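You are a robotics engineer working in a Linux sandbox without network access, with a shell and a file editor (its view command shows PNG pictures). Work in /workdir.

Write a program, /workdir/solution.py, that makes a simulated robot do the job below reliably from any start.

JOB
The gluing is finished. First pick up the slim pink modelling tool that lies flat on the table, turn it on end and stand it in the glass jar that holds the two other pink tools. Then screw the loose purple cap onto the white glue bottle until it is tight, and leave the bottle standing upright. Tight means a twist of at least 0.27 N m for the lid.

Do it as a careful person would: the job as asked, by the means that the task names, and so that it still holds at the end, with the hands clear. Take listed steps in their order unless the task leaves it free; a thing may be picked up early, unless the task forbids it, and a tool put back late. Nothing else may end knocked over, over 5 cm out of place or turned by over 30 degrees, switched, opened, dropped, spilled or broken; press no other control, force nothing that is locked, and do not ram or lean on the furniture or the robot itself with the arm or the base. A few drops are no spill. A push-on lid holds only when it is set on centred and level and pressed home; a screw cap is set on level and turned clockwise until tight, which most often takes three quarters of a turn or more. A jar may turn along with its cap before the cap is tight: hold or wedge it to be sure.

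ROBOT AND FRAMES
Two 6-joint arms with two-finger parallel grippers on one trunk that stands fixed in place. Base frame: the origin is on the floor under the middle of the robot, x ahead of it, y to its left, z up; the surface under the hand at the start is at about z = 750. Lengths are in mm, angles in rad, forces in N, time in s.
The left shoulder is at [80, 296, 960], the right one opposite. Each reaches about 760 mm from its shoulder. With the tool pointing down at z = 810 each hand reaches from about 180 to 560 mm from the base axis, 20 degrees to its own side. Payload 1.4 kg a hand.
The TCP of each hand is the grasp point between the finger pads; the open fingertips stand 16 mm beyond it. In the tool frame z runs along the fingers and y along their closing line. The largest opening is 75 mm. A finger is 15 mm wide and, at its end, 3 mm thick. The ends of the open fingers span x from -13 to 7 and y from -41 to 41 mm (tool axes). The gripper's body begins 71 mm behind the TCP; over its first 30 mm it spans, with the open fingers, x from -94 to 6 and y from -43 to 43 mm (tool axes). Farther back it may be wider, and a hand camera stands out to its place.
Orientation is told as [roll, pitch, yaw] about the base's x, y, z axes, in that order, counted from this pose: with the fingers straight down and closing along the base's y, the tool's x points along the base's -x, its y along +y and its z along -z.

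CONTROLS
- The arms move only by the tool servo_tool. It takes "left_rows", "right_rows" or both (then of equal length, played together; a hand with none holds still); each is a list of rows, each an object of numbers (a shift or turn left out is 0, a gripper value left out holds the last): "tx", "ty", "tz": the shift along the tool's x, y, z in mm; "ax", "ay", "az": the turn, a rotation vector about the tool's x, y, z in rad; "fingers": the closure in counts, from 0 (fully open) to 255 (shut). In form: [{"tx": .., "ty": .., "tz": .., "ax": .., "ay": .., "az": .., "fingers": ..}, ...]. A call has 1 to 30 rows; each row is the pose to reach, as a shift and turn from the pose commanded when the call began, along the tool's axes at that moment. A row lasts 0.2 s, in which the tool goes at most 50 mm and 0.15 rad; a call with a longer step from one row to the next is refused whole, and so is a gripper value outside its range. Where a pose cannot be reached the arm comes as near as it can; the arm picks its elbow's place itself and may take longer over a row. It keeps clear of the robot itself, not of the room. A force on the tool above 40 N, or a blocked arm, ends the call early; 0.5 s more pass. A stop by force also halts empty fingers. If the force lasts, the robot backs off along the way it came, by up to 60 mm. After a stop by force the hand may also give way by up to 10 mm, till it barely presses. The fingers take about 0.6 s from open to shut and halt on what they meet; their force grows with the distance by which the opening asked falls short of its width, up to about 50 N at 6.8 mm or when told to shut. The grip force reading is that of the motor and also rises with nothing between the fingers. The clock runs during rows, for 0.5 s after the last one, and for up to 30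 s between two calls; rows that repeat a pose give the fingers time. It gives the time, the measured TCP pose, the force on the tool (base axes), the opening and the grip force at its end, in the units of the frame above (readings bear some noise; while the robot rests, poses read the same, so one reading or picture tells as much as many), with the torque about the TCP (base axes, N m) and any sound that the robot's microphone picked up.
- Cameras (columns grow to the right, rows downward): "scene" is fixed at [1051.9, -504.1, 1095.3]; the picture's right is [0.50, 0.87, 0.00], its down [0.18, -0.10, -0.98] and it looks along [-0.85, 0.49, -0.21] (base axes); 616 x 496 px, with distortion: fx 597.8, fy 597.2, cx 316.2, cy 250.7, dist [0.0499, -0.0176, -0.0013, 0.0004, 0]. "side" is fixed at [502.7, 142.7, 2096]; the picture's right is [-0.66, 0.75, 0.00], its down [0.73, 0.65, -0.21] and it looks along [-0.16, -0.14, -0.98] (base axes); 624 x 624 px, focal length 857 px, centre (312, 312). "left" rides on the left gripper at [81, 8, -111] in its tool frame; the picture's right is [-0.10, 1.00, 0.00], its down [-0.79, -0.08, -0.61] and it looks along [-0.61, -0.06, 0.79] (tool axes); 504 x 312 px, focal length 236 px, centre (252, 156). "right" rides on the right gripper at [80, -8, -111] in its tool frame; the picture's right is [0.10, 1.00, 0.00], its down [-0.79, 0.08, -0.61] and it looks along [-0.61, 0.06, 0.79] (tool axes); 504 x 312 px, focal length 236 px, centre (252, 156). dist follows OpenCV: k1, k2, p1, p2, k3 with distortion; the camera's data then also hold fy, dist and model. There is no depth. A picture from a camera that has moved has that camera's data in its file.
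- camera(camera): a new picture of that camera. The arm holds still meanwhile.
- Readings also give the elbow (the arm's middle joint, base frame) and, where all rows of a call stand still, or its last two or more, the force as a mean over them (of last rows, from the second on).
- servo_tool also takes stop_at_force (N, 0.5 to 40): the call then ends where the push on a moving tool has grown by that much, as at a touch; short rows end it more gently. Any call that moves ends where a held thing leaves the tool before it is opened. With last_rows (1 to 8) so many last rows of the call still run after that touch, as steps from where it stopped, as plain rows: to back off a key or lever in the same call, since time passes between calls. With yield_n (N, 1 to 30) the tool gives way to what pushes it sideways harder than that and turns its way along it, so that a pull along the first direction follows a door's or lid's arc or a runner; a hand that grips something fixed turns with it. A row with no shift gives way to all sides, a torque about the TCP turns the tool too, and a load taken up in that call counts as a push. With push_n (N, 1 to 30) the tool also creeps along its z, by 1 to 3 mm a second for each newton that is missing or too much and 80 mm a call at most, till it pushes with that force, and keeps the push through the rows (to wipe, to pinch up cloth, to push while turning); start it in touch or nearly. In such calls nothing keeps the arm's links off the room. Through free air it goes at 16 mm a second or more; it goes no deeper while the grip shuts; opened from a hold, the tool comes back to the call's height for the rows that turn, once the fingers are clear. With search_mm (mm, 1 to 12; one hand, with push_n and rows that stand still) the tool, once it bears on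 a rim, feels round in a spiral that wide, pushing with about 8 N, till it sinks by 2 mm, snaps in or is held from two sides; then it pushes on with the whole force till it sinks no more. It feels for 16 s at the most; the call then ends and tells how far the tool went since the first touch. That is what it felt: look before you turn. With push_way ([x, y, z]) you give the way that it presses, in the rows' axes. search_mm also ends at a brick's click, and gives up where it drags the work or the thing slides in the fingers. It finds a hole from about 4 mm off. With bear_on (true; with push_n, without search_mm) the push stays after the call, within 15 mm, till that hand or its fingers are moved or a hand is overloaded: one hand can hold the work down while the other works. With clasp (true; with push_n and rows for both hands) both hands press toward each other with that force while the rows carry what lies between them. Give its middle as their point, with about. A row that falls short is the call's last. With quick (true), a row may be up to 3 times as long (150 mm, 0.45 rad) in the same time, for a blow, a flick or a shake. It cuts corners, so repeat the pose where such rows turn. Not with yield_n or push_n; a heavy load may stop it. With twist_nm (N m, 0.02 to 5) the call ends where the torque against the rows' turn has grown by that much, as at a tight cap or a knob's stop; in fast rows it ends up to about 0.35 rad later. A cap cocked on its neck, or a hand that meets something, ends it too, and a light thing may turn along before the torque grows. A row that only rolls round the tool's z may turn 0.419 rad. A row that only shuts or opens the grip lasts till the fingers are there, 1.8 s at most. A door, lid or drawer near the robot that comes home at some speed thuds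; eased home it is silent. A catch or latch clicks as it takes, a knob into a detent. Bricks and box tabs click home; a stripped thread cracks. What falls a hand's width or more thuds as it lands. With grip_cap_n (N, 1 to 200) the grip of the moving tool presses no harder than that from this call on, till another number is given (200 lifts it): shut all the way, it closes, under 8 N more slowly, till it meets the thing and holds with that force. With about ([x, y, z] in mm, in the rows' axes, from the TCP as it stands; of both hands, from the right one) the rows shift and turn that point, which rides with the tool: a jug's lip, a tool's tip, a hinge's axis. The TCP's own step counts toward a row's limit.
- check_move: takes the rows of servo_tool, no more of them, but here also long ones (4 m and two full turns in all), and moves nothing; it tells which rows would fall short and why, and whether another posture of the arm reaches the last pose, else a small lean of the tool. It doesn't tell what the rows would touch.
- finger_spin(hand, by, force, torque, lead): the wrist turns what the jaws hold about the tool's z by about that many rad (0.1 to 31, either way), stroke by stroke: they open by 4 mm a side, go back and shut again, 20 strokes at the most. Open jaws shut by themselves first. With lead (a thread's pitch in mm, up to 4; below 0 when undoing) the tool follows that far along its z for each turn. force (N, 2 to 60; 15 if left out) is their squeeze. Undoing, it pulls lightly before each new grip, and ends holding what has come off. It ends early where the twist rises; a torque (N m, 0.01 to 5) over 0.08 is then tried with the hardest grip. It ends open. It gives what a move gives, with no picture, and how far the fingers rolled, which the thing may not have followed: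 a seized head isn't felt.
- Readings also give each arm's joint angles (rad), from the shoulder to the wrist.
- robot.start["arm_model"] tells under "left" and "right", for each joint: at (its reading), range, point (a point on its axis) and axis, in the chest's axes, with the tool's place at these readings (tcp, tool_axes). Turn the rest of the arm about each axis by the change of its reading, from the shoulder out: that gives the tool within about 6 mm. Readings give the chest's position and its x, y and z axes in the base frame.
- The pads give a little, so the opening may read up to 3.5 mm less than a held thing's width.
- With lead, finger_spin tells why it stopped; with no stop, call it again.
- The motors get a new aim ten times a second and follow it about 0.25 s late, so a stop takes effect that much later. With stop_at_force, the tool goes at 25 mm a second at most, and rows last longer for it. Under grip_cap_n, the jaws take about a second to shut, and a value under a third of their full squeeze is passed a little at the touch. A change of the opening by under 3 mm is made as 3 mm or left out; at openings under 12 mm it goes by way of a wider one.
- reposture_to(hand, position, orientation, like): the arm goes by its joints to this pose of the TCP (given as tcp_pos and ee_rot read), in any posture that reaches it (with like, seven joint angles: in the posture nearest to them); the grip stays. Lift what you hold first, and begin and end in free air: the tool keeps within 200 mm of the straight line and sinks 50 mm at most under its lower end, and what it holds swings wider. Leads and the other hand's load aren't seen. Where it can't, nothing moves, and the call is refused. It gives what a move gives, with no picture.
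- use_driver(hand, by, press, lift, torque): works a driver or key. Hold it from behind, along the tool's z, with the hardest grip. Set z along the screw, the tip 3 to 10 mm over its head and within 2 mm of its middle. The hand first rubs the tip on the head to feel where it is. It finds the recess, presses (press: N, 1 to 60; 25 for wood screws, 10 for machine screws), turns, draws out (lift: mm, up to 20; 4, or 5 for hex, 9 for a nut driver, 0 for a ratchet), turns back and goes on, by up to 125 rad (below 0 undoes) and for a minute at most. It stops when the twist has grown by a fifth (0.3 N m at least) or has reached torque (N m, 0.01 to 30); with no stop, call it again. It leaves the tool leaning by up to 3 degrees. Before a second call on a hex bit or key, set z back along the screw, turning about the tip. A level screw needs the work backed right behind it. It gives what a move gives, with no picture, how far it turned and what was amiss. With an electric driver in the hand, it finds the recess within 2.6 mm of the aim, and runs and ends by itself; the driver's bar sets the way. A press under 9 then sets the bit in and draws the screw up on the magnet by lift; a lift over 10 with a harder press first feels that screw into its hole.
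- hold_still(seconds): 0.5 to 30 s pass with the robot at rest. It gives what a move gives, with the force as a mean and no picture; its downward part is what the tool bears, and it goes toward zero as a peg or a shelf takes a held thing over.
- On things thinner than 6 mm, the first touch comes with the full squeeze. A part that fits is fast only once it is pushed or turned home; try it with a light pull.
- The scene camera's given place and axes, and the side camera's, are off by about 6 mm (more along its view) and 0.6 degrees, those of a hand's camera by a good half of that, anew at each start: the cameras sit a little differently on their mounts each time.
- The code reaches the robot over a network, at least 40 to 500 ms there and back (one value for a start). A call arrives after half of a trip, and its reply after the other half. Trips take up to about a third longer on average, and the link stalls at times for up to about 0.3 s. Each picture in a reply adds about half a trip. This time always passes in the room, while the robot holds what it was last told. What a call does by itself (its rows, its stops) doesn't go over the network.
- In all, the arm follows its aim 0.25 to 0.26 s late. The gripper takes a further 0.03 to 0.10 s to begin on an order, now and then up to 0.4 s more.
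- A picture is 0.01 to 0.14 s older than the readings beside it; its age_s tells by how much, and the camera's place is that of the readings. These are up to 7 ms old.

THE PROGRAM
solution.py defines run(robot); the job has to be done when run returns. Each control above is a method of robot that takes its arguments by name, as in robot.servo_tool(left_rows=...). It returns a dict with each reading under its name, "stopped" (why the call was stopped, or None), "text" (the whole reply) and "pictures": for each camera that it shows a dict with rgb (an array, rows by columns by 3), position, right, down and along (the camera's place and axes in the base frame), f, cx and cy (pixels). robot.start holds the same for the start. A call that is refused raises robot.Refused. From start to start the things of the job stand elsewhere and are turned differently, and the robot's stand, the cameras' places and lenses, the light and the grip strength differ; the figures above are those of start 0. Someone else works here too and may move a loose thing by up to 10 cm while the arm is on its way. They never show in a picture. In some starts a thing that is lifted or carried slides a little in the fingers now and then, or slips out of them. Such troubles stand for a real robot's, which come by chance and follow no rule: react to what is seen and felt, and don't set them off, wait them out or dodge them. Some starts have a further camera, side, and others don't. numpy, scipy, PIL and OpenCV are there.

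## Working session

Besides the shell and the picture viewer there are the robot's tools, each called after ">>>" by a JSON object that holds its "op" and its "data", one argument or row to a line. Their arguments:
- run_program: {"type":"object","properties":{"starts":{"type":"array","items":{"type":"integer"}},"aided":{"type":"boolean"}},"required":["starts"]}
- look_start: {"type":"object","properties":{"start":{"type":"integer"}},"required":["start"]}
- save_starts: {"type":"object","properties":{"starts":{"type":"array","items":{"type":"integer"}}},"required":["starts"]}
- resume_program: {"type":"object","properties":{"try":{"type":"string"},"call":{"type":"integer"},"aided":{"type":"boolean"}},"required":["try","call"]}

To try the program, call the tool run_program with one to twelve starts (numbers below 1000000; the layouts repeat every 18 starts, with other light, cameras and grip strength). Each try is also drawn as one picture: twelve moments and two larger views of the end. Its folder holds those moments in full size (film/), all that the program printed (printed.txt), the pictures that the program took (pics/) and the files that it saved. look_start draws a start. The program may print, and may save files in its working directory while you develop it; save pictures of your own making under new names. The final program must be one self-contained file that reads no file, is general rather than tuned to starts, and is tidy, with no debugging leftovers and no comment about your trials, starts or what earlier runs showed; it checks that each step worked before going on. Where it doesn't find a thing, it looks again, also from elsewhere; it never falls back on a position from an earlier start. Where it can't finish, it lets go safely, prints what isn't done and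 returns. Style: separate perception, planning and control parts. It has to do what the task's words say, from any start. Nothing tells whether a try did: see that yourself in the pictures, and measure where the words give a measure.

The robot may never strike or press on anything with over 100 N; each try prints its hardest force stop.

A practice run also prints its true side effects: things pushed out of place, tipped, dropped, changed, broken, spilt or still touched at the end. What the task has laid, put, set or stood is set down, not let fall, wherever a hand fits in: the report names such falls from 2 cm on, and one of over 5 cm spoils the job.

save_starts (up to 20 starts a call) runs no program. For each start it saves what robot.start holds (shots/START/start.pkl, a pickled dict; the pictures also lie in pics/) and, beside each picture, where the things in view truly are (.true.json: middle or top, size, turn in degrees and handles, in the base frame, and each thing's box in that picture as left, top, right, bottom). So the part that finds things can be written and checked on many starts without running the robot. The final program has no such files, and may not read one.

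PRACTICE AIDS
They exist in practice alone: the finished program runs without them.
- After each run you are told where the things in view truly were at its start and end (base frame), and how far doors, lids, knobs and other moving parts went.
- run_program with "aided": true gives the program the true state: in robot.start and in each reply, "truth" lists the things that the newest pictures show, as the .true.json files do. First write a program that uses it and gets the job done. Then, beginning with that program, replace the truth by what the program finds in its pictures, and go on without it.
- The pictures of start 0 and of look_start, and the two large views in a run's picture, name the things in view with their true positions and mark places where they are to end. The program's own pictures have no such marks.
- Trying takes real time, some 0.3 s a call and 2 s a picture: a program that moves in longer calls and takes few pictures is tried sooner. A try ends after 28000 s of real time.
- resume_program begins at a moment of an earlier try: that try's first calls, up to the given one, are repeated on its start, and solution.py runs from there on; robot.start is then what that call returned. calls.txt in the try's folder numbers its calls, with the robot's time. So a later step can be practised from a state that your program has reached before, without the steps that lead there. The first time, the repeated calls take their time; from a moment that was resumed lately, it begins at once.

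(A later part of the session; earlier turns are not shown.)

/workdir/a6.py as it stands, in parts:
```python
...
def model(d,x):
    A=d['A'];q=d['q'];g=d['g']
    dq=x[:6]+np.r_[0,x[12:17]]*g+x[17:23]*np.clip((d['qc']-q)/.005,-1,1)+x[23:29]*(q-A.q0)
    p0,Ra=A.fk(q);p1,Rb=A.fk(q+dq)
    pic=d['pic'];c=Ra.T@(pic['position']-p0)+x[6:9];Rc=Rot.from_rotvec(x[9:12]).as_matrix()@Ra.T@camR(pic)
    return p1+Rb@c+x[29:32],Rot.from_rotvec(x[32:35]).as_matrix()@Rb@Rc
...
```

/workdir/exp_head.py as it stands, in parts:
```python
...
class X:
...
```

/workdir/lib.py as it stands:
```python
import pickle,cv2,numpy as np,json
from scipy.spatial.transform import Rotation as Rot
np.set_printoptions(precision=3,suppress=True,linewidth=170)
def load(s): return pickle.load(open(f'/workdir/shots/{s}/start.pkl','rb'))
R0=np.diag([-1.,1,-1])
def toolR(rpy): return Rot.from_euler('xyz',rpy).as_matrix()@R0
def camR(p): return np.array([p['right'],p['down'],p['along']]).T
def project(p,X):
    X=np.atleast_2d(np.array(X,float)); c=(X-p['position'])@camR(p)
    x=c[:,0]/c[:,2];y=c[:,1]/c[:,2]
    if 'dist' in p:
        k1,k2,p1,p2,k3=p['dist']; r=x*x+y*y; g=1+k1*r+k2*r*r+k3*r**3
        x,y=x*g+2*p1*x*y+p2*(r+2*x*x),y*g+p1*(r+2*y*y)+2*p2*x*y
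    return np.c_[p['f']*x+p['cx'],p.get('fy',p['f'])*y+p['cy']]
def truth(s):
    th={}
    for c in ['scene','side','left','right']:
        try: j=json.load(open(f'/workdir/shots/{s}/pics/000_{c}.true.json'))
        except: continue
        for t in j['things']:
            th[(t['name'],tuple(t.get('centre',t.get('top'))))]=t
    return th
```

View /workdir/v/a.png

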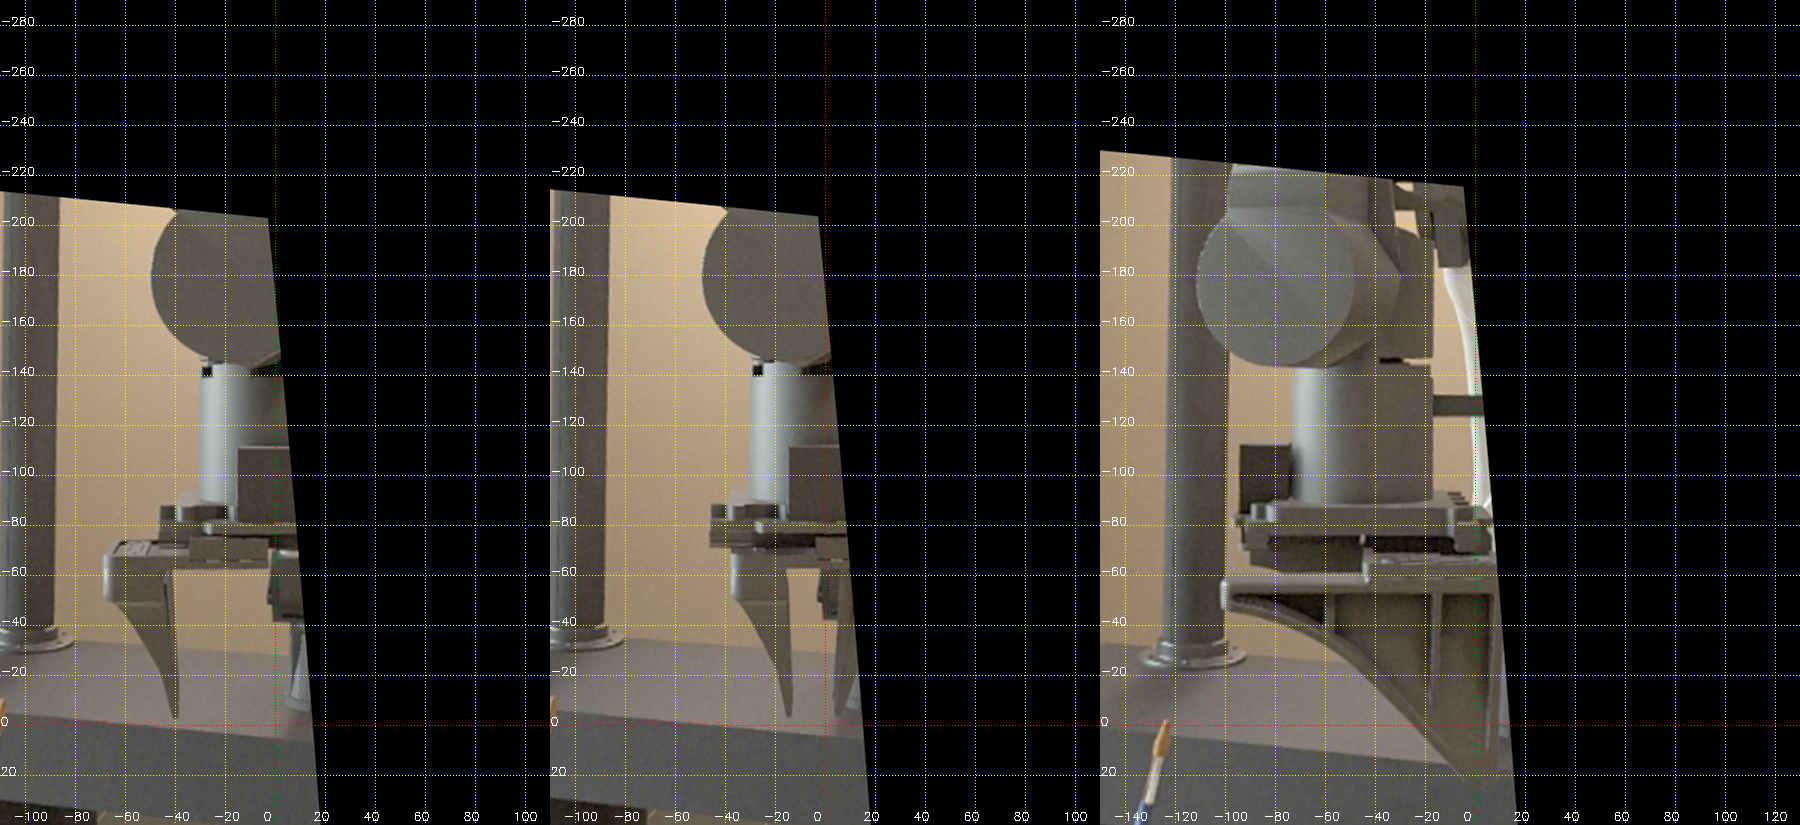

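```bash
cd /workdir; mkdir -p src
cat > src/10_geometry.py <<'E'
# ---------------------------------------------------------------------------
# Geometry and kinematics
# ---------------------------------------------------------------------------

UP = np.array([0.0, 0.0, 1.0])
POINTING_DOWN = np.diag([-1.0, 1.0, -1.0])
JOINTS = [0, 1, 3, 4, 5, 6]          # the readings that belong to real joints


def unit(v):
    return v / np.linalg.norm(v, axis=-1, keepdims=True)


def heading(angle):
    return np.array([np.cos(angle), np.sin(angle), 0.0])


def azimuth(v):
    return np.arctan2(v[1], v[0])


def wrap(angle):
    return (angle + np.pi) % (2 * np.pi) - np.pi


def turn(rotvec):
    return cv2.Rodrigues(np.asarray(rotvec, float))[0]


def rotvec(matrix):
    return Rotation.from_matrix(matrix).as_rotvec()


def at_height(point, z):
    return np.array([point[0], point[1], z], float)


def apart(a, b):
    """Distance in plan view."""
    return float(np.hypot(a[0] - b[0], a[1] - b[1]))


def hand_axes(yaw, pitch=0.0, roll=0.0):
    """Hand axes with the body toward `yaw`; pitch swings the fingers that way."""
    return turn(yaw * UP) @ turn([0, -pitch, 0]) @ turn([roll, 0, 0]) @ POINTING_DOWN


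def ring(centre, radius, count=48):
    a = np.arange(count) * 2 * np.pi / count
    return centre + radius * np.stack([np.cos(a), np.sin(a), 0 * a], 1)


class Pose:
    """A position and a set of axes."""

    def __init__(self, p, R):
        self.p, self.R = np.array(p, float), np.array(R, float)

    def world(self, local):
        return self.p + np.asarray(local, float) @ self.R.T

    def local(self, world):
        return (np.asarray(world, float) - self.p) @ self.R

    def shifted(self, offset):
        return Pose(self.p + offset, self.R)

    def turned(self, vector, about):
        R = turn(vector)
        return Pose(about + R @ (self.p - about), R @ self.R)

    def toward(self, other, share):
        return Pose(self.p + share * (other.p - self.p),
                    turn(share * rotvec(other.R @ self.R.T)) @ self.R)

    @staticmethod
    def placing(local, world, R):
        """The pose with axes R that has its point `local` at `world`."""
        return Pose(world - R @ np.asarray(local, float), R)


class Chain:
    """The nominal joint chain of one arm, with closed-form inverse kinematics."""

    def __init__(self, model, chest):
        self.q0 = np.array(model["at"])[JOINTS]
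        self.limits = np.array(model["range"])[JOINTS]
        self.points = np.array(model["point"])[JOINTS] + chest
        self.axes = unit(np.array(model["axis"])[JOINTS])
        self.home = Pose(np.array(model["tcp"]) + chest,
                         Rotation.from_matrix(np.array(model["tool_axes"]).T).as_matrix())
        self.base = self.points[0]
        gap = self.points[5] - self.points[4]
        self.wrist = self.home.local(self.points[4] + self.axes[4] * (gap @ self.axes[4]))
        self.out = np.cross(self.axes[1], UP)
        upper, fore = self.points[2] - self.points[1], self.points[3] - self.points[2]
        self.lengths = np.linalg.norm([upper, fore, self.home.world(self.wrist) - self.points[3]], axis=1)
        self.signs = np.sign([self.axes[0, 2], 1, 1, 1, self.axes[4] @ self.out,
                              self.axes[5] @ self.home.R[:, 2]])
        self.angles0 = self._angles(self.home)[0]

    def links(self, q):
        """Hand pose, joint points and joint axes."""
        R, t, points, axes = np.eye(3), np.zeros(3), [], []
        for point, axis, angle in zip(self.points, self.axes, q - self.q0):
            points.append(R @ point + t)
            axes.append(R @ axis)
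            R = R @ turn(axis * angle)
            t = points[-1] - R @ point
        return Pose(R @ self.home.p + t, R @ self.home.R), np.array(points), np.array(axes)

    def forward(self, q):
        return self.links(q)[0]

    def _angles(self, pose):
        """Geometric joint angles for a pose, and the spare reach in mm."""
        upper, fore, drop = self.lengths
        wrist = pose.world(self.wrist) - self.base
        az = azimuth(wrist)
        out, side = heading(az), heading(az + np.pi / 2)
        z = pose.R[:, 2]
        slope = np.arctan2(z @ out, z[2]) % (2 * np.pi)
        shoulder = self.points[1] - self.base
        r = wrist @ out - drop * np.sin(slope) - shoulder @ self.out
        h = wrist[2] - drop * np.cos(slope) - shoulder[2]
        span = np.hypot(r, h)
        bend = np.arccos(np.clip((span ** 2 - upper ** 2 - fore ** 2) / (2 * upper * fore), -1, 1))
        lift = np.arctan2(r, h) - np.arctan2(fore * np.sin(bend), upper + fore * np.cos(bend))
        motor = (UP * np.sin(slope) - out * np.cos(slope)) @ pose.R
        angles = [az, lift, bend, slope - lift - bend, np.arcsin(np.clip(z @ side, -1, 1)),
                  np.arctan2(motor[1], -motor[0])]
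        return np.array(angles), upper + fore - span

    def inverse(self, pose):
        """Joint angles for a pose, or None beyond the arm's reach."""
        angles, spare = self._angles(pose)
        return self.q0 + self.signs * (angles - self.angles0) if spare > 0 else None


class Arm:
    """An arm with its calibration, which turns joint readings into true poses."""

    # joint offsets, base shift, camera shift, camera turn, sag of the shoulder, elbow and wrist
    MEAN = np.array([0, .008, 0, .03, 0, 0, 8, 0, 0, 0, 0, 0, 0, 0, 0, 0, 0, 0], float)
    SPREAD = np.array([.012, .015, .015, .04, .03, .05, 8, 6, 5, 4, 4, 4, .006, .006, .006, .004, .004, .004])

    def __init__(self, name, start):
        self.name = name
        self.chain = Chain(start["arm_model"][name], np.array(start["chest position"]))
        self.params = self.MEAN.copy()
        self.camera = None

    def offsets(self, q, params):
        """True joint angles minus their readings."""
        slopes = np.cumsum(q[1:4] - self.chain.q0[1:4] + self.chain.angles0[1:4])
        levers = np.sin(slopes)
        return params[:6] + np.r_[0, params[15:18] * [levers[0], levers[1] - 1, levers[2]], 0, 0]

    def links(self, q, params=None):
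        params = self.params if params is None else params
        pose, points, axes = self.chain.links(q + self.offsets(q, params))
        return pose.shifted(params[6:9]), points + params[6:9], axes

    def pose(self, q, params=None):
        return self.links(q, params)[0]

    def camera_pose(self, q, params=None):
        params = self.params if params is None else params
        hand = self.pose(q, params)
        return Pose(hand.world(self.camera.p + params[9:12]), hand.R @ turn(params[12:15]) @ self.camera.R)

    def solve(self, pose):
        """Joint readings that give a true pose, or None."""
        q = self.chain.inverse(pose.shifted(-self.params[6:9]))
        return None if q is None else q - self.offsets(q, self.params)

    def slack(self, q):
        """Least distance to a joint's end in rad; a straight elbow counts as an end."""
        if q is None:
            return -1.0
        limits = self.chain.limits
        return float(min((q - limits[:, 0]).min(), (limits[:, 1] - q).min(), q[2] - 0.45))
E
cat > src/00_head.py <<'E'
"""Stand the modelling tool in the glass jar, then screw the cap onto the glue bottle."""

import cv2
import numpy as np
from scipy import ndimage
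from scipy.optimize import least_squares
from scipy.spatial.transform import Rotation

E
cat > build.sh <<'E'
#!/bin/bash
cd /workdir; python3 - "$@" <<'P'
import glob,sys
parts=[open(f).read().strip('\n') for f in sorted(glob.glob('src/*.py'))]
open('sol.py','w').write('\n\n\n'.join(parts)+'\n')
P
E
chmod +x build.sh; ./build.sh
cat > t1.py <<'E'
from sol import *
import lib
d=lib.load(0);rng=np.random.default_rng(0)
for h in('left','right'):
    a=Arm(h,d);c=a.chain;print(c.wrist,c.lengths,c.signs,c.angles0,c.q0);e=[]
    for i in range(500):
        q=c.q0+rng.uniform(-1,1,6)*[.8,.5,.8,1,1,1.8]-[0,0,0,1,0,0]
        P=c.forward(q)
        if P.p[0]<200: continue
        e.append(np.abs(c.inverse(P)-q))
    print(np.percentile(e,[50,99],axis=0))
print(hand_axes(.3,.5), lib.toolR([0,-.5,.3]))
E
python3 t1.py
```

```text
[ -43.942   -0.071 -166.335] [263.979 252.268  73.955] [-1.  1.  1.  1.  1. -1.] [-0.207  0.134  1.304  1.699 -0.006 -0.206] [0.207 0.134 1.544 1.459 1.565 0.206]
[[0.    0.    0.    0.    0.    0.   ]
 [0.    0.    0.001 0.001 0.    0.   ]]
[ -44.018   -0.005 -166.352] [263.997 252.22   73.974] [ 1.  1.  1.  1. -1.  1.] [-0.367  0.113  1.342  1.698 -0.01  -0.369] [-0.367  0.113  1.582  1.458  1.581 -0.369]
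[[0.    0.    0.    0.    0.    0.   ]
 [0.    0.    0.001 0.    0.    0.   ]]
[[-0.838 -0.296  0.458]
 [-0.259  0.955  0.142]
 [-0.479  0.    -0.878]] [[-0.838 -0.296  0.458]
 [-0.259  0.955  0.142]
 [-0.479  0.    -0.878]]
```

```bash
cd /workdir; cat > src/30_space.py <<'E'
# ---------------------------------------------------------------------------
# Planning: the shapes of the arms and the free space
# ---------------------------------------------------------------------------

def _beads(a, b, radius, step):
    """Spheres (x, y, z, r) strung from a to b."""
    a, b = np.array(a, float), np.array(b, float)
    share = np.linspace(0, 1, int(np.ceil(np.linalg.norm(b - a) / step)) + 1)[:, None]
    return np.c_[a + share * (b - a), np.full(len(share), radius)]


def _finger():
    """Outline of the finger on the +y side when shut."""
    rows = []
    for z, back, thick in [(16, -10, 3), (6, -17, 4), (-5, -26, 7), (-15, -37, 10), (-25, -48, 14),
                           (-33, -59, 18), (-41, -72, 23), (-49, -100, 29), (-66, -100, 29)]:
        rows += [_beads([7, y, z], [back, y, z], 0, 12) for y in (0, thick)]
    return np.vstack(rows)


FINGER = _finger()
FINGERTIP = FINGER[:, 2] > -10
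HAND_BODY = np.vstack([_beads([-84, y, -78], [-4, y, -78], 14, 16) for y in (-33, -11, 11, 33)]
                      + [_beads([-44, 0, -100], [-44, 0, -180], 30, 16), [[-82, 0, -102, 19]]])


def hand_spheres(arm, gap, tips=True):
    """The hand as spheres in its own frame."""
    finger = (FINGER if tips else FINGER[~FINGERTIP]) + [0, gap / 2, 0, 0]
    box = arm.camera.world([0, 0, -11])
    return np.vstack([finger, finger * [1, -1, 1, 1], HAND_BODY, [[*box, 19]],
                      _beads([-16, 0, -130], box, 6, 12)])


def arm_spheres(arm, q, hand):
    """The hand's spheres and the links above it, in the base frame."""
    pose, points, axes = arm.links(q)
    wrist = pose.world(arm.chain.wrist)
    motor = wrist + axes[4] * arm.chain.signs[4] * 52
    return np.vstack([np.c_[pose.world(hand[:, :3]), hand[:, 3]], [[*motor, 41]],
                      _beads(points[3], motor, 36, 30), [[*points[3], 46]],
                      _beads(points[2], points[3], 38, 35)])


def sphere_gap(a, b):
    return float((cdist(a[:, :3], b[:, :3]) - a[:, 3:] - b[:, 3]).min())


class Space:
    """Distance to whatever stands on the table, from a map of heights."""

    def __init__(self, heights):
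        levels = TABLE_Z + CELL * np.arange(76)
        solid = (levels <= heights[..., None]) & (heights[..., None] > TABLE_Z + CELL)
        self.field = ndimage.distance_transform_edt(~solid, sampling=CELL).astype(np.float32) - CELL / 2

    def clearance(self, spheres):
        cells = (spheres[:, :3] - [MAP_X[0], MAP_Y[0], TABLE_Z]) / CELL
        distance = ndimage.map_coordinates(self.field, cells.T, order=1, mode="constant", cval=200.0)
        return float((distance - spheres[:, 3]).min())
E
sed -i 's/^from scipy.spatial.transform import Rotation/from scipy.spatial.distance import cdist\nfrom scipy.spatial.transform import Rotation/' src/00_head.py
cat >> src/00_head.py <<'E'
TABLE_Z = 750.0
CELL = 4.0
MAP_X = np.arange(200.0, 780.0, CELL)
MAP_Y = np.arange(-520.0, 460.0, CELL)
E
./build.sh
cat > world.py <<'E'
# development only: true height map of a layout
from sol import *
import lib
def layout(s):
    th=lib.truth(s%18);off=[np.array(k[1]) for k in th if k[0]=='tool jar'][0]-[540,61,756]
    return off,[np.array(k[1]) for k in th if k[0]=='glue bottle'][0]
def heights(s,skip=(),cone=False):
    off,b=layout(s);X,Y=np.meshgrid(MAP_X-off[0],MAP_Y-off[1],indexing='ij');H=np.full(X.shape,750.)
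    def cyl(x,y,r,z): H[:]=np.where(np.hypot(X-x,Y-y)<=r,np.maximum(H,z),H)
    def rod(a,b):
        for t in np.linspace(0,1,30): p=np.array(a)*(1-t)+np.array(b)*t;cyl(p[0],p[1],4.5,p[2])
    for c in [(545,-210,32,905),(545,-210,24,935),(545,-210,16,977),(580,-98,38,810),(350,170,35,840),(385,335,75,805),(402,-240,70,815),(402,-240,90,780),(535,200,21,782),(562,258,21,782),(522,312,21,782),(556,-12,42,775),(438,-94,13,763),(454,-29,13,762),(331,-5,12,761)]: cyl(*c)
    if 'jar' not in skip: cyl(540,61,35,868);rod((543,45,755),(528,90,896));rod((555,52,755),(535,93,900))
    if 'bottle' not in skip:
        for r,z in((27,865),(22,875),(16,883),(13,903)): cyl(*(b-off)[:2],r,z)
    rod((343,165,755),(325,135,920));rod((349,178,755),(333,210,920));rod((359,168,755),(393,162,920))
    if cone: cyl(350,170,48,922)
    return H
def arms(s):
    d=lib.load(s);A={}
    for h in('left','right'):
        a=Arm(h,d);p=d['pictures'][h];t=Pose(d[h+'_tcp_pos'],lib.toolR(d[h+'_ee_rot']))
        a.camera=Pose(t.local(p['position']),t.R.T@lib.camR(p));A[h]=a
    return A
E
cat > t2.py <<'E'
from world import *
np.set_printoptions(precision=2,suppress=True,linewidth=170)
rad=np.radians
def best(arm,sp,cands,gap,n=3,minslack=.06):
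    out=[];hs=hand_spheres(arm,gap)
    for key,poses in cands:
        qs=[arm.solve(p) for p in poses];sl=min(arm.slack(q) for q in qs)
        if sl<minslack: continue
        c=min(sp.clearance(arm_spheres(arm,q,hs)) for q in qs)
        c=min(c,(poses[0].world(hs[hs[:,2]<-30,:3])[:,2]-hs[hs[:,2]<-30,3]).min()-750)
        out.append((round(c),key,round(sl,2)))
    return sorted(out,reverse=True)[:n]
for s in (0,1,5,6,10,11,13,15,16):
    off,b=layout(s);A=arms(s);sp=Space(heights(s));print('== layout',s,off[:2],(b-off)[:2])
    cap=np.array([420,110,753.])+off
    for lean in (0,-10,-20):
        c=[((y,lean),[Pose.placing([-1,0,15],cap+UP*dz,hand_axes(rad(y),rad(lean))) for dz in(0,30,70,120)]) for y in range(-180,180,5)]
        print(' cap L',best(A['left'],sp,c,44,2),end='')
    print()
    c=[((y,l),[Pose.placing([-1,0,15],cap+UP*dz,hand_axes(rad(y),rad(l))) for dz in(0,30,70,120)]) for y in range(-180,180,10) for l in(0,15,30,45)]
    print(' cap R',best(A['right'],sp,c,44,2))
    sp2=Space(heights(s,['bottle']))
    c=[((y,t,z),[Pose.placing([-4,0,zz],at_height(b,z+dz)-heading(rad(y))*back,hand_axes(rad(y),rad(90-t))) for dz,back in((0,0),(25,8),(60,20),(110,40))]) for y in range(40,130,5) for t in(5,15,25) for z in(825,840,855) for zz in (4,)]
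    print(' hold',best(A['right'],sp2,c,68))
    u=heading(rad(78));g=np.array([501,-53,751.])+off-41*u
    c=[((dy,l,r),[Pose.placing([-1,0,16],g+UP*dz,hand_axes(rad(-102+dy),rad(-l),rad(r))) for dz in(0,30,60)]) for dy in(-10,0,10) for l in(-10,0,10,20) for r in(-20,-10,0,10,20)]
    print(' tool direct',best(A['right'],sp,c,24,4,.03))
E
python3 t2.py
```

```text
== layout 0 [0. 0.] [460. 236.]
 cap L [(16, (-85, 0), 0.41), (12, (-80, 0), 0.4)] cap L [(22, (-100, -10), 0.34), (18, (-95, -10), 0.31)] cap L [(23, (-110, -20), 0.33), (19, (-115, -20), 0.39)]
 cap R [(14, (80, 45), 1.07), (10, (110, 45), 0.57)]
 hold [(5, (95, 25, 855), 0.41), (5, (95, 5, 855), 0.56), (3, (95, 25, 840), 0.44)]
 tool direct [(-2, (10, 0, 20), 0.05), (-2, (10, 0, 10), 0.06), (-7, (10, 0, 0), 0.08), (-8, (10, 10, 10), 0.1)]
== layout 1 [-50.   0.] [442. 178.]
 cap L [(6, (-135, 0), 0.39), (5, (-70, 0), 0.49)] cap L [(7, (-135, -10), 0.47), (5, (-140, -10), 0.38)] cap L [(11, (-125, -20), 0.53), (9, (-120, -20), 0.48)]
 cap R [(15, (80, 45), 1.15), (11, (90, 45), 1.02)]
 hold [(7, (100, 5, 855), 0.45), (4, (100, 15, 855), 0.53), (4, (100, 15, 840), 0.53)]
 tool direct [(-6, (10, 0, 0), 0.04), (-8, (10, 10, 10), 0.05), (-14, (10, 0, -10), 0.08), (-15, (10, 0, -20), 0.12)]
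== layout 5 [ 50. -50.] [442. 218.]
 cap L [(6, (-130, 0), 0.29), (5, (-120, 0), 0.26)] cap L [(15, (-105, -10), 0.07), (14, (-110, -10), 0.13)] cap L [(18, (-115, -20), 0.11), (14, (-120, -20), 0.2)]
 cap R [(15, (80, 45), 1.0), (10, (90, 45), 0.85)]
 hold [(1, (85, 5, 855), 0.63), (-1, (90, 25, 855), 0.69), (-2, (100, 25, 855), 0.24)]
 tool direct [(8, (10, -10, 10), 0.16), (0, (0, 0, 0), 0.04), (-1, (10, -10, 20), 0.18), (-1, (10, -10, 0), 0.15)]
== layout 6 [0. 0.] [444. 202.]
 cap L [(5, (-130, 0), 0.39), (5, (-135, 0), 0.3)] cap L [(8, (-115, -10), 0.43), (8, (-120, -10), 0.46)] cap L [(23, (-110, -20), 0.33), (19, (-115, -20), 0.39)]
 cap R [(14, (80, 45), 1.07), (11, (90, 45), 0.96)]
 hold [(0, (100, 5, 855), 0.43), (0, (75, 5, 855), 0.51), (-1, (75, 15, 855), 0.85)]
 tool direct [(-2, (10, 0, 20), 0.05), (-2, (10, 0, 10), 0.06), (-7, (10, 0, 0), 0.08), (-8, (10, 10, 10), 0.1)]
== layout 10 [50.  0.] [459. 195.]
 cap L [(10, (-75, 0), 0.25), (6, (-80, 0), 0.26)] cap L [(8, (-85, -10), 0.07), (7, (-130, -10), 0.4)] cap L [(22, (-110, -20), 0.23), (18, (-105, -20), 0.16)]
 cap R [(15, (80, 45), 0.8), (10, (90, 45), 0.64)]
 hold [(5, (90, 5, 855), 0.55), (4, (95, 25, 855), 0.12), (4, (95, 15, 855), 0.52)]
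 tool direct [(7, (10, -10, 10), 0.06), (1, (10, -10, 0), 0.06), (-2, (10, 0, 20), 0.09), (-2, (10, 0, 10), 0.1)]
== layout 11 [0. 0.] [468. 175.]
 cap L [(13, (-85, 0), 0.41), (12, (-80, 0), 0.4)] cap L [(8, (-85, -10), 0.25), (7, (-90, -10), 0.28)] cap L [(14, (-95, -20), 0.17), (13, (-90, -20), 0.11)]
 cap R [(14, (80, 45), 1.07), (10, (90, 45), 0.96)]
 hold [(7, (75, 5, 855), 0.51), (5, (80, 25, 855), 0.9), (5, (80, 15, 855), 0.83)]
 tool direct [(-2, (10, 0, 20), 0.05), (-2, (10, 0, 10), 0.06), (-7, (10, 0, 0), 0.08), (-8, (10, 10, 10), 0.1)]
== layout 13 [0. 0.] [458. 177.]
 cap L [(10, (-80, 0), 0.4), (8, (-75, 0), 0.4)] cap L [(4, (-140, -10), 0.29), (3, (-80, -10), 0.22)] cap L [(11, (-125, -20), 0.5), (10, (-85, -20), 0.06)]
 cap R [(14, (80, 45), 1.07), (10, (90, 45), 0.96)]
 hold [(9, (95, 25, 855), 0.65), (7, (95, 15, 855), 0.54), (7, (95, 15, 840), 0.54)]
 tool direct [(-2, (10, 0, 20), 0.05), (-2, (10, 0, 10), 0.06), (-7, (10, 0, 0), 0.08), (-8, (10, 10, 10), 0.1)]
== layout 15 [   0. -100.] [462. 191.]
 cap L [(11, (-80, 0), 0.16), (8, (-75, 0), 0.14)] cap L [(6, (-130, -10), 0.3), (5, (-135, -10), 0.34)] cap L [(15, (-120, -20), 0.11), (11, (-125, -20), 0.19)]
 cap R [(14, (80, 45), 0.99), (10, (90, 45), 0.89)]
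 hold [(6, (90, 15, 855), 0.49), (5, (90, 5, 855), 0.41), (5, (85, 5, 855), 0.45)]
 tool direct [(11, (0, -10, 10), 0.05), (8, (10, -10, 10), 0.24), (2, (0, -10, 20), 0.06), (1, (10, -10, 0), 0.23)]
== layout 16 [0. 0.] [461. 190.]
 cap L [(9, (-80, 0), 0.4), (7, (-75, 0), 0.4)] cap L [(7, (-85, -10), 0.25), (6, (-130, -10), 0.47)] cap L [(21, (-110, -20), 0.33), (19, (-115, -20), 0.39)]
 cap R [(14, (80, 45), 1.07), (10, (90, 45), 0.96)]
 hold [(7, (90, 5, 855), 0.6), (6, (95, 5, 855), 0.49), (6, (90, 15, 855), 0.65)]
 tool direct [(-2, (10, 0, 20), 0.05), (-2, (10, 0, 10), 0.06), (-7, (10, 0, 0), 0.08), (-8, (10, 10, 10), 0.1)]
```

```bash
cd /workdir; cat > t3.py <<'E'
from world import *
np.set_printoptions(precision=0,suppress=True,linewidth=170)
rad=np.radians
def each(sp,S):
    cells=(S[:,:3]-[MAP_X[0],MAP_Y[0],TABLE_Z])/CELL
    return ndimage.map_coordinates(sp.field,cells.T,order=1,mode='constant',cval=200.)-S[:,3]
for s in range(18):
    off,b=layout(s);A=arms(s);sp=Space(heights(s,['bottle']));arm=A['right'];hs=hand_spheres(arm,66)
    out=[]
    for y in range(50,130,3):
      for t in (0,10,20):
        for z in (830,845,858):
          for zz in (4,9):
            P=Pose.placing([-4,0,zz],at_height(b,z),hand_axes(rad(y),rad(90-t)));q=arm.solve(P)
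            if arm.slack(q)<.06: continue
            S=arm_spheres(arm,q,hs);e=each(sp,S);i=e.argmin();c=min(e[i],(S[:,2]-S[:,3]).min()-750)
            out.append((round(c),(y,t,z,zz),tuple(P.local(S[i,:3]).round().astype(int).tolist())))
    out.sort(reverse=True);print(s,(b-off)[:2],out[:1],[o for o in out if o[1][2]==845][:1],[o for o in out if o[1][2]==830][:1])
E
python3 t3.py
```

```text
0 [460. 236.] [(10, (98, 10, 858, 4), (-40, 62, -66))] [(8, (98, 10, 845, 4), (-40, 62, -66))] [(6, (95, 20, 830, 9), (-17, 62, -66))]
1 [442. 178.] [(9, (101, 10, 858, 9), (-26, 40, -5))] [(9, (101, 10, 845, 9), (-26, 40, -5))] [(6, (101, 20, 830, 9), (-37, 43, -15))]
2 [453. 205.] [(7, (98, 10, 858, 9), (87, -7, -120))] [(6, (98, 10, 845, 9), (-72, 56, -41))] [(0, (98, 20, 830, 4), (-52, 62, -49))]
3 [448. 207.] [(4, (101, 10, 858, 9), (87, -8, -120))] [(4, (101, 10, 845, 9), (-72, 56, -41))] [(-2, (101, 20, 830, 9), (-64, 62, -49))]
4 [465. 227.] [(9, (92, 20, 858, 4), (-17, 62, -66))] [(9, (92, 20, 845, 4), (-17, 62, -66))] [(9, (92, 20, 830, 4), (-17, 62, -66))]
5 [442. 218.] [(1, (104, 10, 858, 9), (-53, 62, -49))] [(-1, (107, 10, 845, 4), (-64, 62, -49))] [(-2, (104, 20, 830, 9), (-29, 62, -49))]
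6 [444. 202.] [(3, (104, 10, 858, 4), (87, -7, -120))] [(3, (104, 10, 845, 4), (87, -7, -120))] [(-2, (104, 20, 830, 9), (-61, 56, -41))]
7 [473. 234.] [(12, (89, 20, 858, 4), (87, -8, -120))] [(12, (89, 20, 845, 4), (87, -8, -120))] [(12, (89, 20, 830, 4), (87, -8, -120))]
8 [461. 234.] [(9, (98, 10, 858, 4), (88, -8, -120))] [(7, (98, 10, 845, 4), (88, -8, -120))] [(7, (95, 20, 830, 9), (-17, 62, -66))]
9 [438. 228.] [(3, (116, 10, 858, 4), (87, -9, -120))] [(0, (113, 10, 845, 9), (-44, 0, -164))] [(-2, (110, 20, 830, 4), (-17, 62, -49))]
10 [459. 195.] [(11, (92, 10, 858, 9), (-61, 56, -41))] [(8, (92, 10, 845, 9), (-72, 56, -41))] [(4, (95, 20, 830, 9), (-76, 62, -49))]
11 [468. 175.] [(8, (77, 20, 858, 9), (7, -62, -66))] [(6, (89, 20, 845, 4), (-4, -33, -78))] [(6, (86, 20, 830, 4), (7, -62, -66))]
12 [450. 210.] [(3, (101, 10, 858, 4), (87, -8, -119))] [(3, (101, 10, 845, 4), (-64, 62, -49))] [(-1, (101, 20, 830, 9), (-52, 62, -49))]
13 [458. 177.] [(12, (95, 20, 858, 4), (-59, 51, -33))] [(10, (95, 20, 845, 4), (-72, 56, -41))] [(9, (95, 20, 830, 4), (-72, 56, -41))]
14 [460. 193.] [(11, (92, 10, 858, 9), (-61, 56, -41))] [(9, (92, 10, 845, 9), (-72, 56, -41))] [(4, (95, 20, 830, 9), (-76, 62, -49))]
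15 [462. 191.] [(11, (92, 10, 858, 9), (88, -9, -120))] [(8, (92, 10, 845, 9), (88, -9, -120))] [(4, (95, 20, 830, 9), (88, -9, -120))]
16 [461. 190.] [(13, (92, 10, 858, 9), (87, -8, -120))] [(9, (92, 10, 845, 9), (-72, 56, -41))] [(6, (95, 20, 830, 9), (87, -8, -120))]
17 [455. 218.] [(3, (98, 20, 858, 4), (88, -9, -120))] [(3, (98, 20, 845, 4), (88, -9, -120))] [(3, (98, 20, 830, 4), (88, -9, -120))]
```

```bash
cd /workdir
cat > src/40_control.py <<'E'
# ---------------------------------------------------------------------------
# Control
# ---------------------------------------------------------------------------

class Failure(Exception):
    """A step that could not be done."""


class Hand:
    """Moves one arm in true (calibrated) coordinates and takes its pictures."""

    def __init__(self, link, name):
        self.link, self.name = link, name
        self.arm = Arm(name, link.robot.start)
        self.command = self.read_pose()

    def read(self, key):
        return self.link.readings[f"{self.name}_{key}"]

    def read_pose(self):
        return Pose(self.read("tcp_pos"),
                    Rotation.from_euler("xyz", self.read("ee_rot")).as_matrix() @ POINTING_DOWN)

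    def _joints(self, nominal):
        q = self.arm.chain.inverse(nominal)
        return np.array(self.read("joint angles"))[JOINTS] if q is None else q

    @property
    def q(self):
        return self._joints(self.read_pose())

    @property
    def aim(self):
        """The joint angles last commanded."""
        return self._joints(self.command)

    @property
    def pose(self):
        return self.arm.pose(self.q)

    @property
    def gap(self):
        return self.read("finger_gap")

    def _send(self, poses, gap=None, **options):
        """Play nominal poses as rows; False if the call ended early."""
        for first in range(0, len(poses), 30):
            batch, rows = poses[first:first + 30], []
            for pose in batch:
                step = np.r_[self.command.local(pose.p), rotvec(self.command.R.T @ pose.R)]
                rows.append(dict(zip(("tx", "ty", "tz", "ax", "ay", "az"), map(float, step))))
                if gap is not None:
                    rows[-1]["fingers"] = float(np.clip(255 - 3.33 * gap, 0, 255) if gap < 75 else 0)
            reply = self.link.call("servo_tool", **{self.name + "_rows": rows}, **options)
            if reply["stopped"] or "out of reach" in reply["text"]:
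                self.command = self.read_pose()
                return False
            self.command = batch[-1]
        return True

    def follow(self, path, speed=130.0, rest=1, **options):
        """Go through joint angles, straight in joint space, at `speed` mm/s at the most."""
        chain, poses, last = self.arm.chain, [], self.aim
        for q in path:
            probe = [chain.forward(last + (q - last) * s) for s in np.linspace(0, 1, 7)]
            length = max(max(np.linalg.norm(b.p - a.p), 220 * np.linalg.norm(rotvec(a.R.T @ b.R)))
                         for a, b in zip(probe, probe[1:])) * 6
            count = max(1, int(np.ceil(length / (0.2 * speed))))
            poses += [chain.forward(last + (q - last) * i / count) for i in range(1, count + 1)]
            last = q
        return self._send(poses + poses[-1:] * rest, **options)

    def set_gap(self, gap, rows=4, **options):
        self._send([self.command] * rows, gap=gap, **options)

    def look(self):
        picture = self.link.robot.camera(camera=self.name)["pictures"][self.name]
        seen = Pose(picture["position"], Rotation.from_matrix(
            np.array([picture["right"], picture["down"], picture["along"]]).T).as_matrix())
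        if self.arm.camera is None:
            hand = self.read_pose()
            self.arm.camera = Pose(hand.local(seen.p), hand.R.T @ seen.R)
        R = seen.R @ self.arm.camera.R.T
        return View(picture, self.arm, self._joints(Pose.placing(self.arm.camera.p, seen.p, R)), self.gap)


class Link:
    """The robot, with its latest readings."""

    def __init__(self, robot):
        self.robot, self.readings = robot, dict(robot.start)

    def call(self, control, **arguments):
        reply = getattr(self.robot, control)(**arguments)
        self.readings.update(reply)
        return reply
E
cat > src/20_views.py <<'E'
# ---------------------------------------------------------------------------
# Perception: pictures from the hands, and calibration of the arms from them
# ---------------------------------------------------------------------------

class View:
    """A hand camera's picture, with the joint readings at which it was taken."""

    def __init__(self, picture, arm, q, gap):
        self.rgb = np.ascontiguousarray(picture["rgb"], np.uint8)
        self.f, self.centre = picture["f"], np.array([picture["cx"], picture["cy"]]) - 0.5
        self.arm, self.q, self.gap = arm, q, gap
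        self.update()

    def update(self):
        """Take over the arm's present calibration."""
        self.hand, self.camera = self.arm.pose(self.q), self.arm.camera_pose(self.q)
        self.free = self._unobstructed()

    def _unobstructed(self):
        mask = np.ones(self.rgb.shape[:2], np.uint8)
        finger = FINGER[:, :3] + [0, self.gap / 2, 0]
        body = [[x, y, z] for x in (-100, 8) for y in (-48, 48) for z in (-64, -90)]
        parts = [body] + [part * [1, side, 1] for side in (1, -1)
                          for part in (finger[finger[:, 2] > -30], finger[finger[:, 2] < -20])]
        for part in parts:
            outline = cv2.convexHull(np.round(self.project(self.hand.world(part))).astype(np.int32))
            cv2.fillConvexPoly(mask, outline, 0)
        return cv2.erode(mask, np.ones((9, 9), np.uint8))

    def project(self, points):
        local = self.camera.local(points)
        return self.centre + self.f * local[..., :2] / np.maximum(local[..., 2:], 1e-3)

    def directions(self, pixels):
        """Rays through pixels, in the camera's frame."""
        flat = (np.asarray(pixels, float) - self.centre) / self.f
        return np.concatenate([flat, np.ones_like(flat[..., :1])], -1)

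    def rays(self, pixels):
        return unit(self.directions(pixels) @ self.camera.R.T)

    def on_level(self, pixels, z):
        rays = self.rays(pixels)
        return self.camera.p + rays * (z - self.camera.p[2]) / np.minimum(rays[..., 2:], -1e-3)

    def sample(self, image, points):
        """Values of an image at base-frame points, and whether those are in view."""
        pixels = self.project(points).clip(-99, 9999).astype(np.float32)
        shape = pixels.shape[:-1]
        if pixels.ndim != 3:
            pixels = pixels.reshape(-1, shape[-1], 2)
        values = cv2.remap(image, pixels, None, cv2.INTER_LINEAR, borderMode=cv2.BORDER_REPLICATE)
        seen = cv2.remap(self.free, pixels, None, cv2.INTER_NEAREST) > 0
        return values.reshape(shape + image.shape[2:]), seen.reshape(shape)
E
cat > src/35_plans.py <<'E'
# bearing from the arm's base toward the other side, radius, height, outward tilt, twist, finger gap
SURVEY = [(5, 320, 1020, 10, 0, 75), (10, 430, 1030, 18, 95, 75), (28, 470, 1030, 22, 70, 75),
          (30, 380, 1020, 12, 15, 75), (35, 360, 1070, 35, 0, 0), (42, 440, 1020, 18, -15, 0),
          (52, 470, 1030, 22, -65, 0), (56, 430, 1030, 15, -105, 0), (40, 540, 1060, 45, -105, 0)]
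PARKED = (-22, 260, 1070, 18, 0)


def posture(arm, bearing, radius, z, tilt, twist):
    """Joint angles for a hand pose told about the arm's own base, alike for both sides."""
    inward = -np.sign(arm.chain.base[1])
    az = inward * np.radians(bearing)
    R = hand_axes(az, np.radians(tilt)) @ turn([0, 0, -inward * np.radians(twist)])
    return arm.solve(Pose(at_height(arm.chain.base + radius * heading(az), z), R))
E
./build.sh
cat > dev.py <<'E'
import pickle
LOG=[]
class Rec:
    def __init__(s,robot): s.r=robot;s.start=robot.start;s.Refused=robot.Refused;LOG.append(('start',None,robot.start))
    def __getattr__(s,k):
        def f(**kw):
            r=getattr(s.r,k)(**kw);LOG.append((k,kw,r));return r
        return f
def save(): pickle.dump(LOG,open('log.pkl','wb'))
np.set_printoptions(precision=2,suppress=True,linewidth=170)
E
cat > e4.py <<'E'
def run(robot):
    import os
    print(os.getcwd(),os.path.exists('/workdir/ref.png'))
    link=Link(Rec(robot));L,R=Hand(link,'left'),Hand(link,'right');views=[]
    for h in(R,L):
        q=h.arm.solve(Pose(at_height(h.pose.p,max(h.pose.p[2],1020)),hand_axes(azimuth(-h.pose.R[:,0]),.2)))
        h.follow([q,posture(h.arm,*PARKED)])
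    for h in(R,L):
        for v in SURVEY:
            ok=h.follow([posture(h.arm,*v[:5])],gap=v[5],rest=2);views.append(h.look())
            if not ok: print('short',v,link.readings['text'])
        h.follow([posture(h.arm,*PARKED)])
    save()
E
cat sol.py dev.py e4.py > solution.py
cat > t4.py <<'E'
from world import *
np.set_printoptions(precision=2,suppress=True,linewidth=170)
A=arms(0)
for h,a in A.items():
    last=posture(a,*PARKED);print(last)
    for v in SURVEY+[PARKED]:
        q=posture(a,*v[:5]);low=min((lambda S:(S[:,2]-S[:,3]).min())(arm_spheres(a,last+(q-last)*t,hand_spheres(a,75))[:-8]) for t in np.linspace(0,1,10));last=q
        if h=='right':print(q,round(a.slack(q),2),round(low),a.camera_pose(q).p)
E
python3 t4.py
```

```text
[-0.4  -0.14  1.58  1.35  1.57 -0.01]
[-0.4  -0.14  1.58  1.35  1.57 -0.01]
[0.09 0.16 1.46 1.3  1.57 0.  ] 0.23 1003 [ 281.55 -289.35 1115.6 ]
[ 0.3   0.3   1.33  1.17  1.61 -1.54] 0.37 997 [ 478.11 -306.63 1140.64]
[ 0.6   0.49  1.05  1.19  1.61 -1.12] 0.35 1000 [ 459.3  -176.46 1125.91]
[ 0.56  0.38  1.19  1.33  1.58 -0.22] 0.21 997 [ 319.94 -183.64 1113.14]
[ 0.63 -0.05  1.58  0.96  1.58  0.01] 0.57 1001 [ 253.82 -174.93 1115.06]
[0.72 0.55 0.94 1.3  1.57 0.25] 0.23 999 [ 296.82  -70.16 1101.09]
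[0.83 0.51 1.   1.2  1.54 1.06] 0.33 998 [ 245.42   49.51 1117.4 ]
[0.88 0.33 1.28 1.24 1.55 1.74] 0.3 1000 [ 224.86   87.18 1140.6 ]
[0.61 0.32 1.43 0.57 1.51 1.77] 0.29 1002 [ 368.81   63.35 1147.3 ]
[-0.4  -0.14  1.58  1.35  1.57 -0.01] 0.18 1018 [ 195.12 -363.98 1150.99]
```

```bash
cd /workdir; python3 -c "
from lib import *
for s in range(36):
    d=load(s)
    if d['right_tcp_pos'][2]<1000 or d['left_tcp_pos'][2]<1000 or np.abs(np.r_[d['right_ee_rot'],d['left_ee_rot']]).max()>.03: print(s,d['right_tcp_pos'],d['right_ee_rot'],d['left_tcp_pos'],d['left_ee_rot'])
a=load(1)['pictures'];cv2.imwrite('v/a.png',np.hstack([a['side']['rgb'][:496],a['scene']['rgb']])[...,::-1])
"
```

```text
1 [398.6, -301.0, 885.1] [0.005, -0.007, 0.0] [282.3, 179.7, 1014.1] [0.005, -0.003, -0.004]
```

View /workdir/v/a.png

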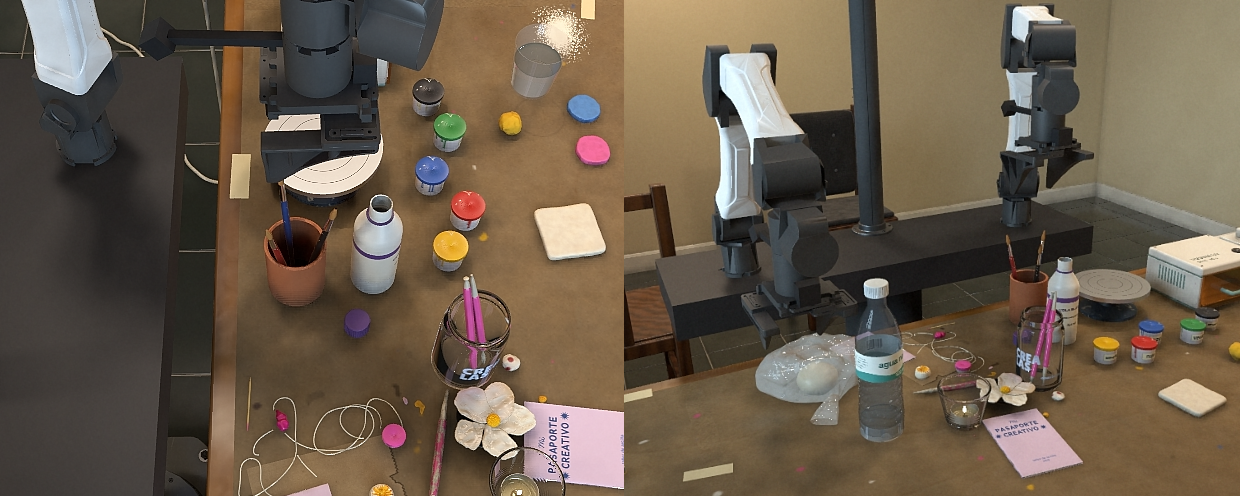

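```bash
cd /workdir; python3 - <<'E'
s=open('e4.py').read()
s=s.replace("""        q=h.arm.solve(Pose(at_height(h.pose.p,max(h.pose.p[2],1020)),hand_axes(azimuth(-h.pose.R[:,0]),.2)))
""","""        b=h.arm.chain.base;q=h.arm.solve(Pose(at_height(b+240*heading(azimuth(h.pose.p-b)),1020),h.pose.R))
""")
open('e4.py','w').write(s)
E
cat sol.py dev.py e4.py > solution.py
```

```text
(no output)
```

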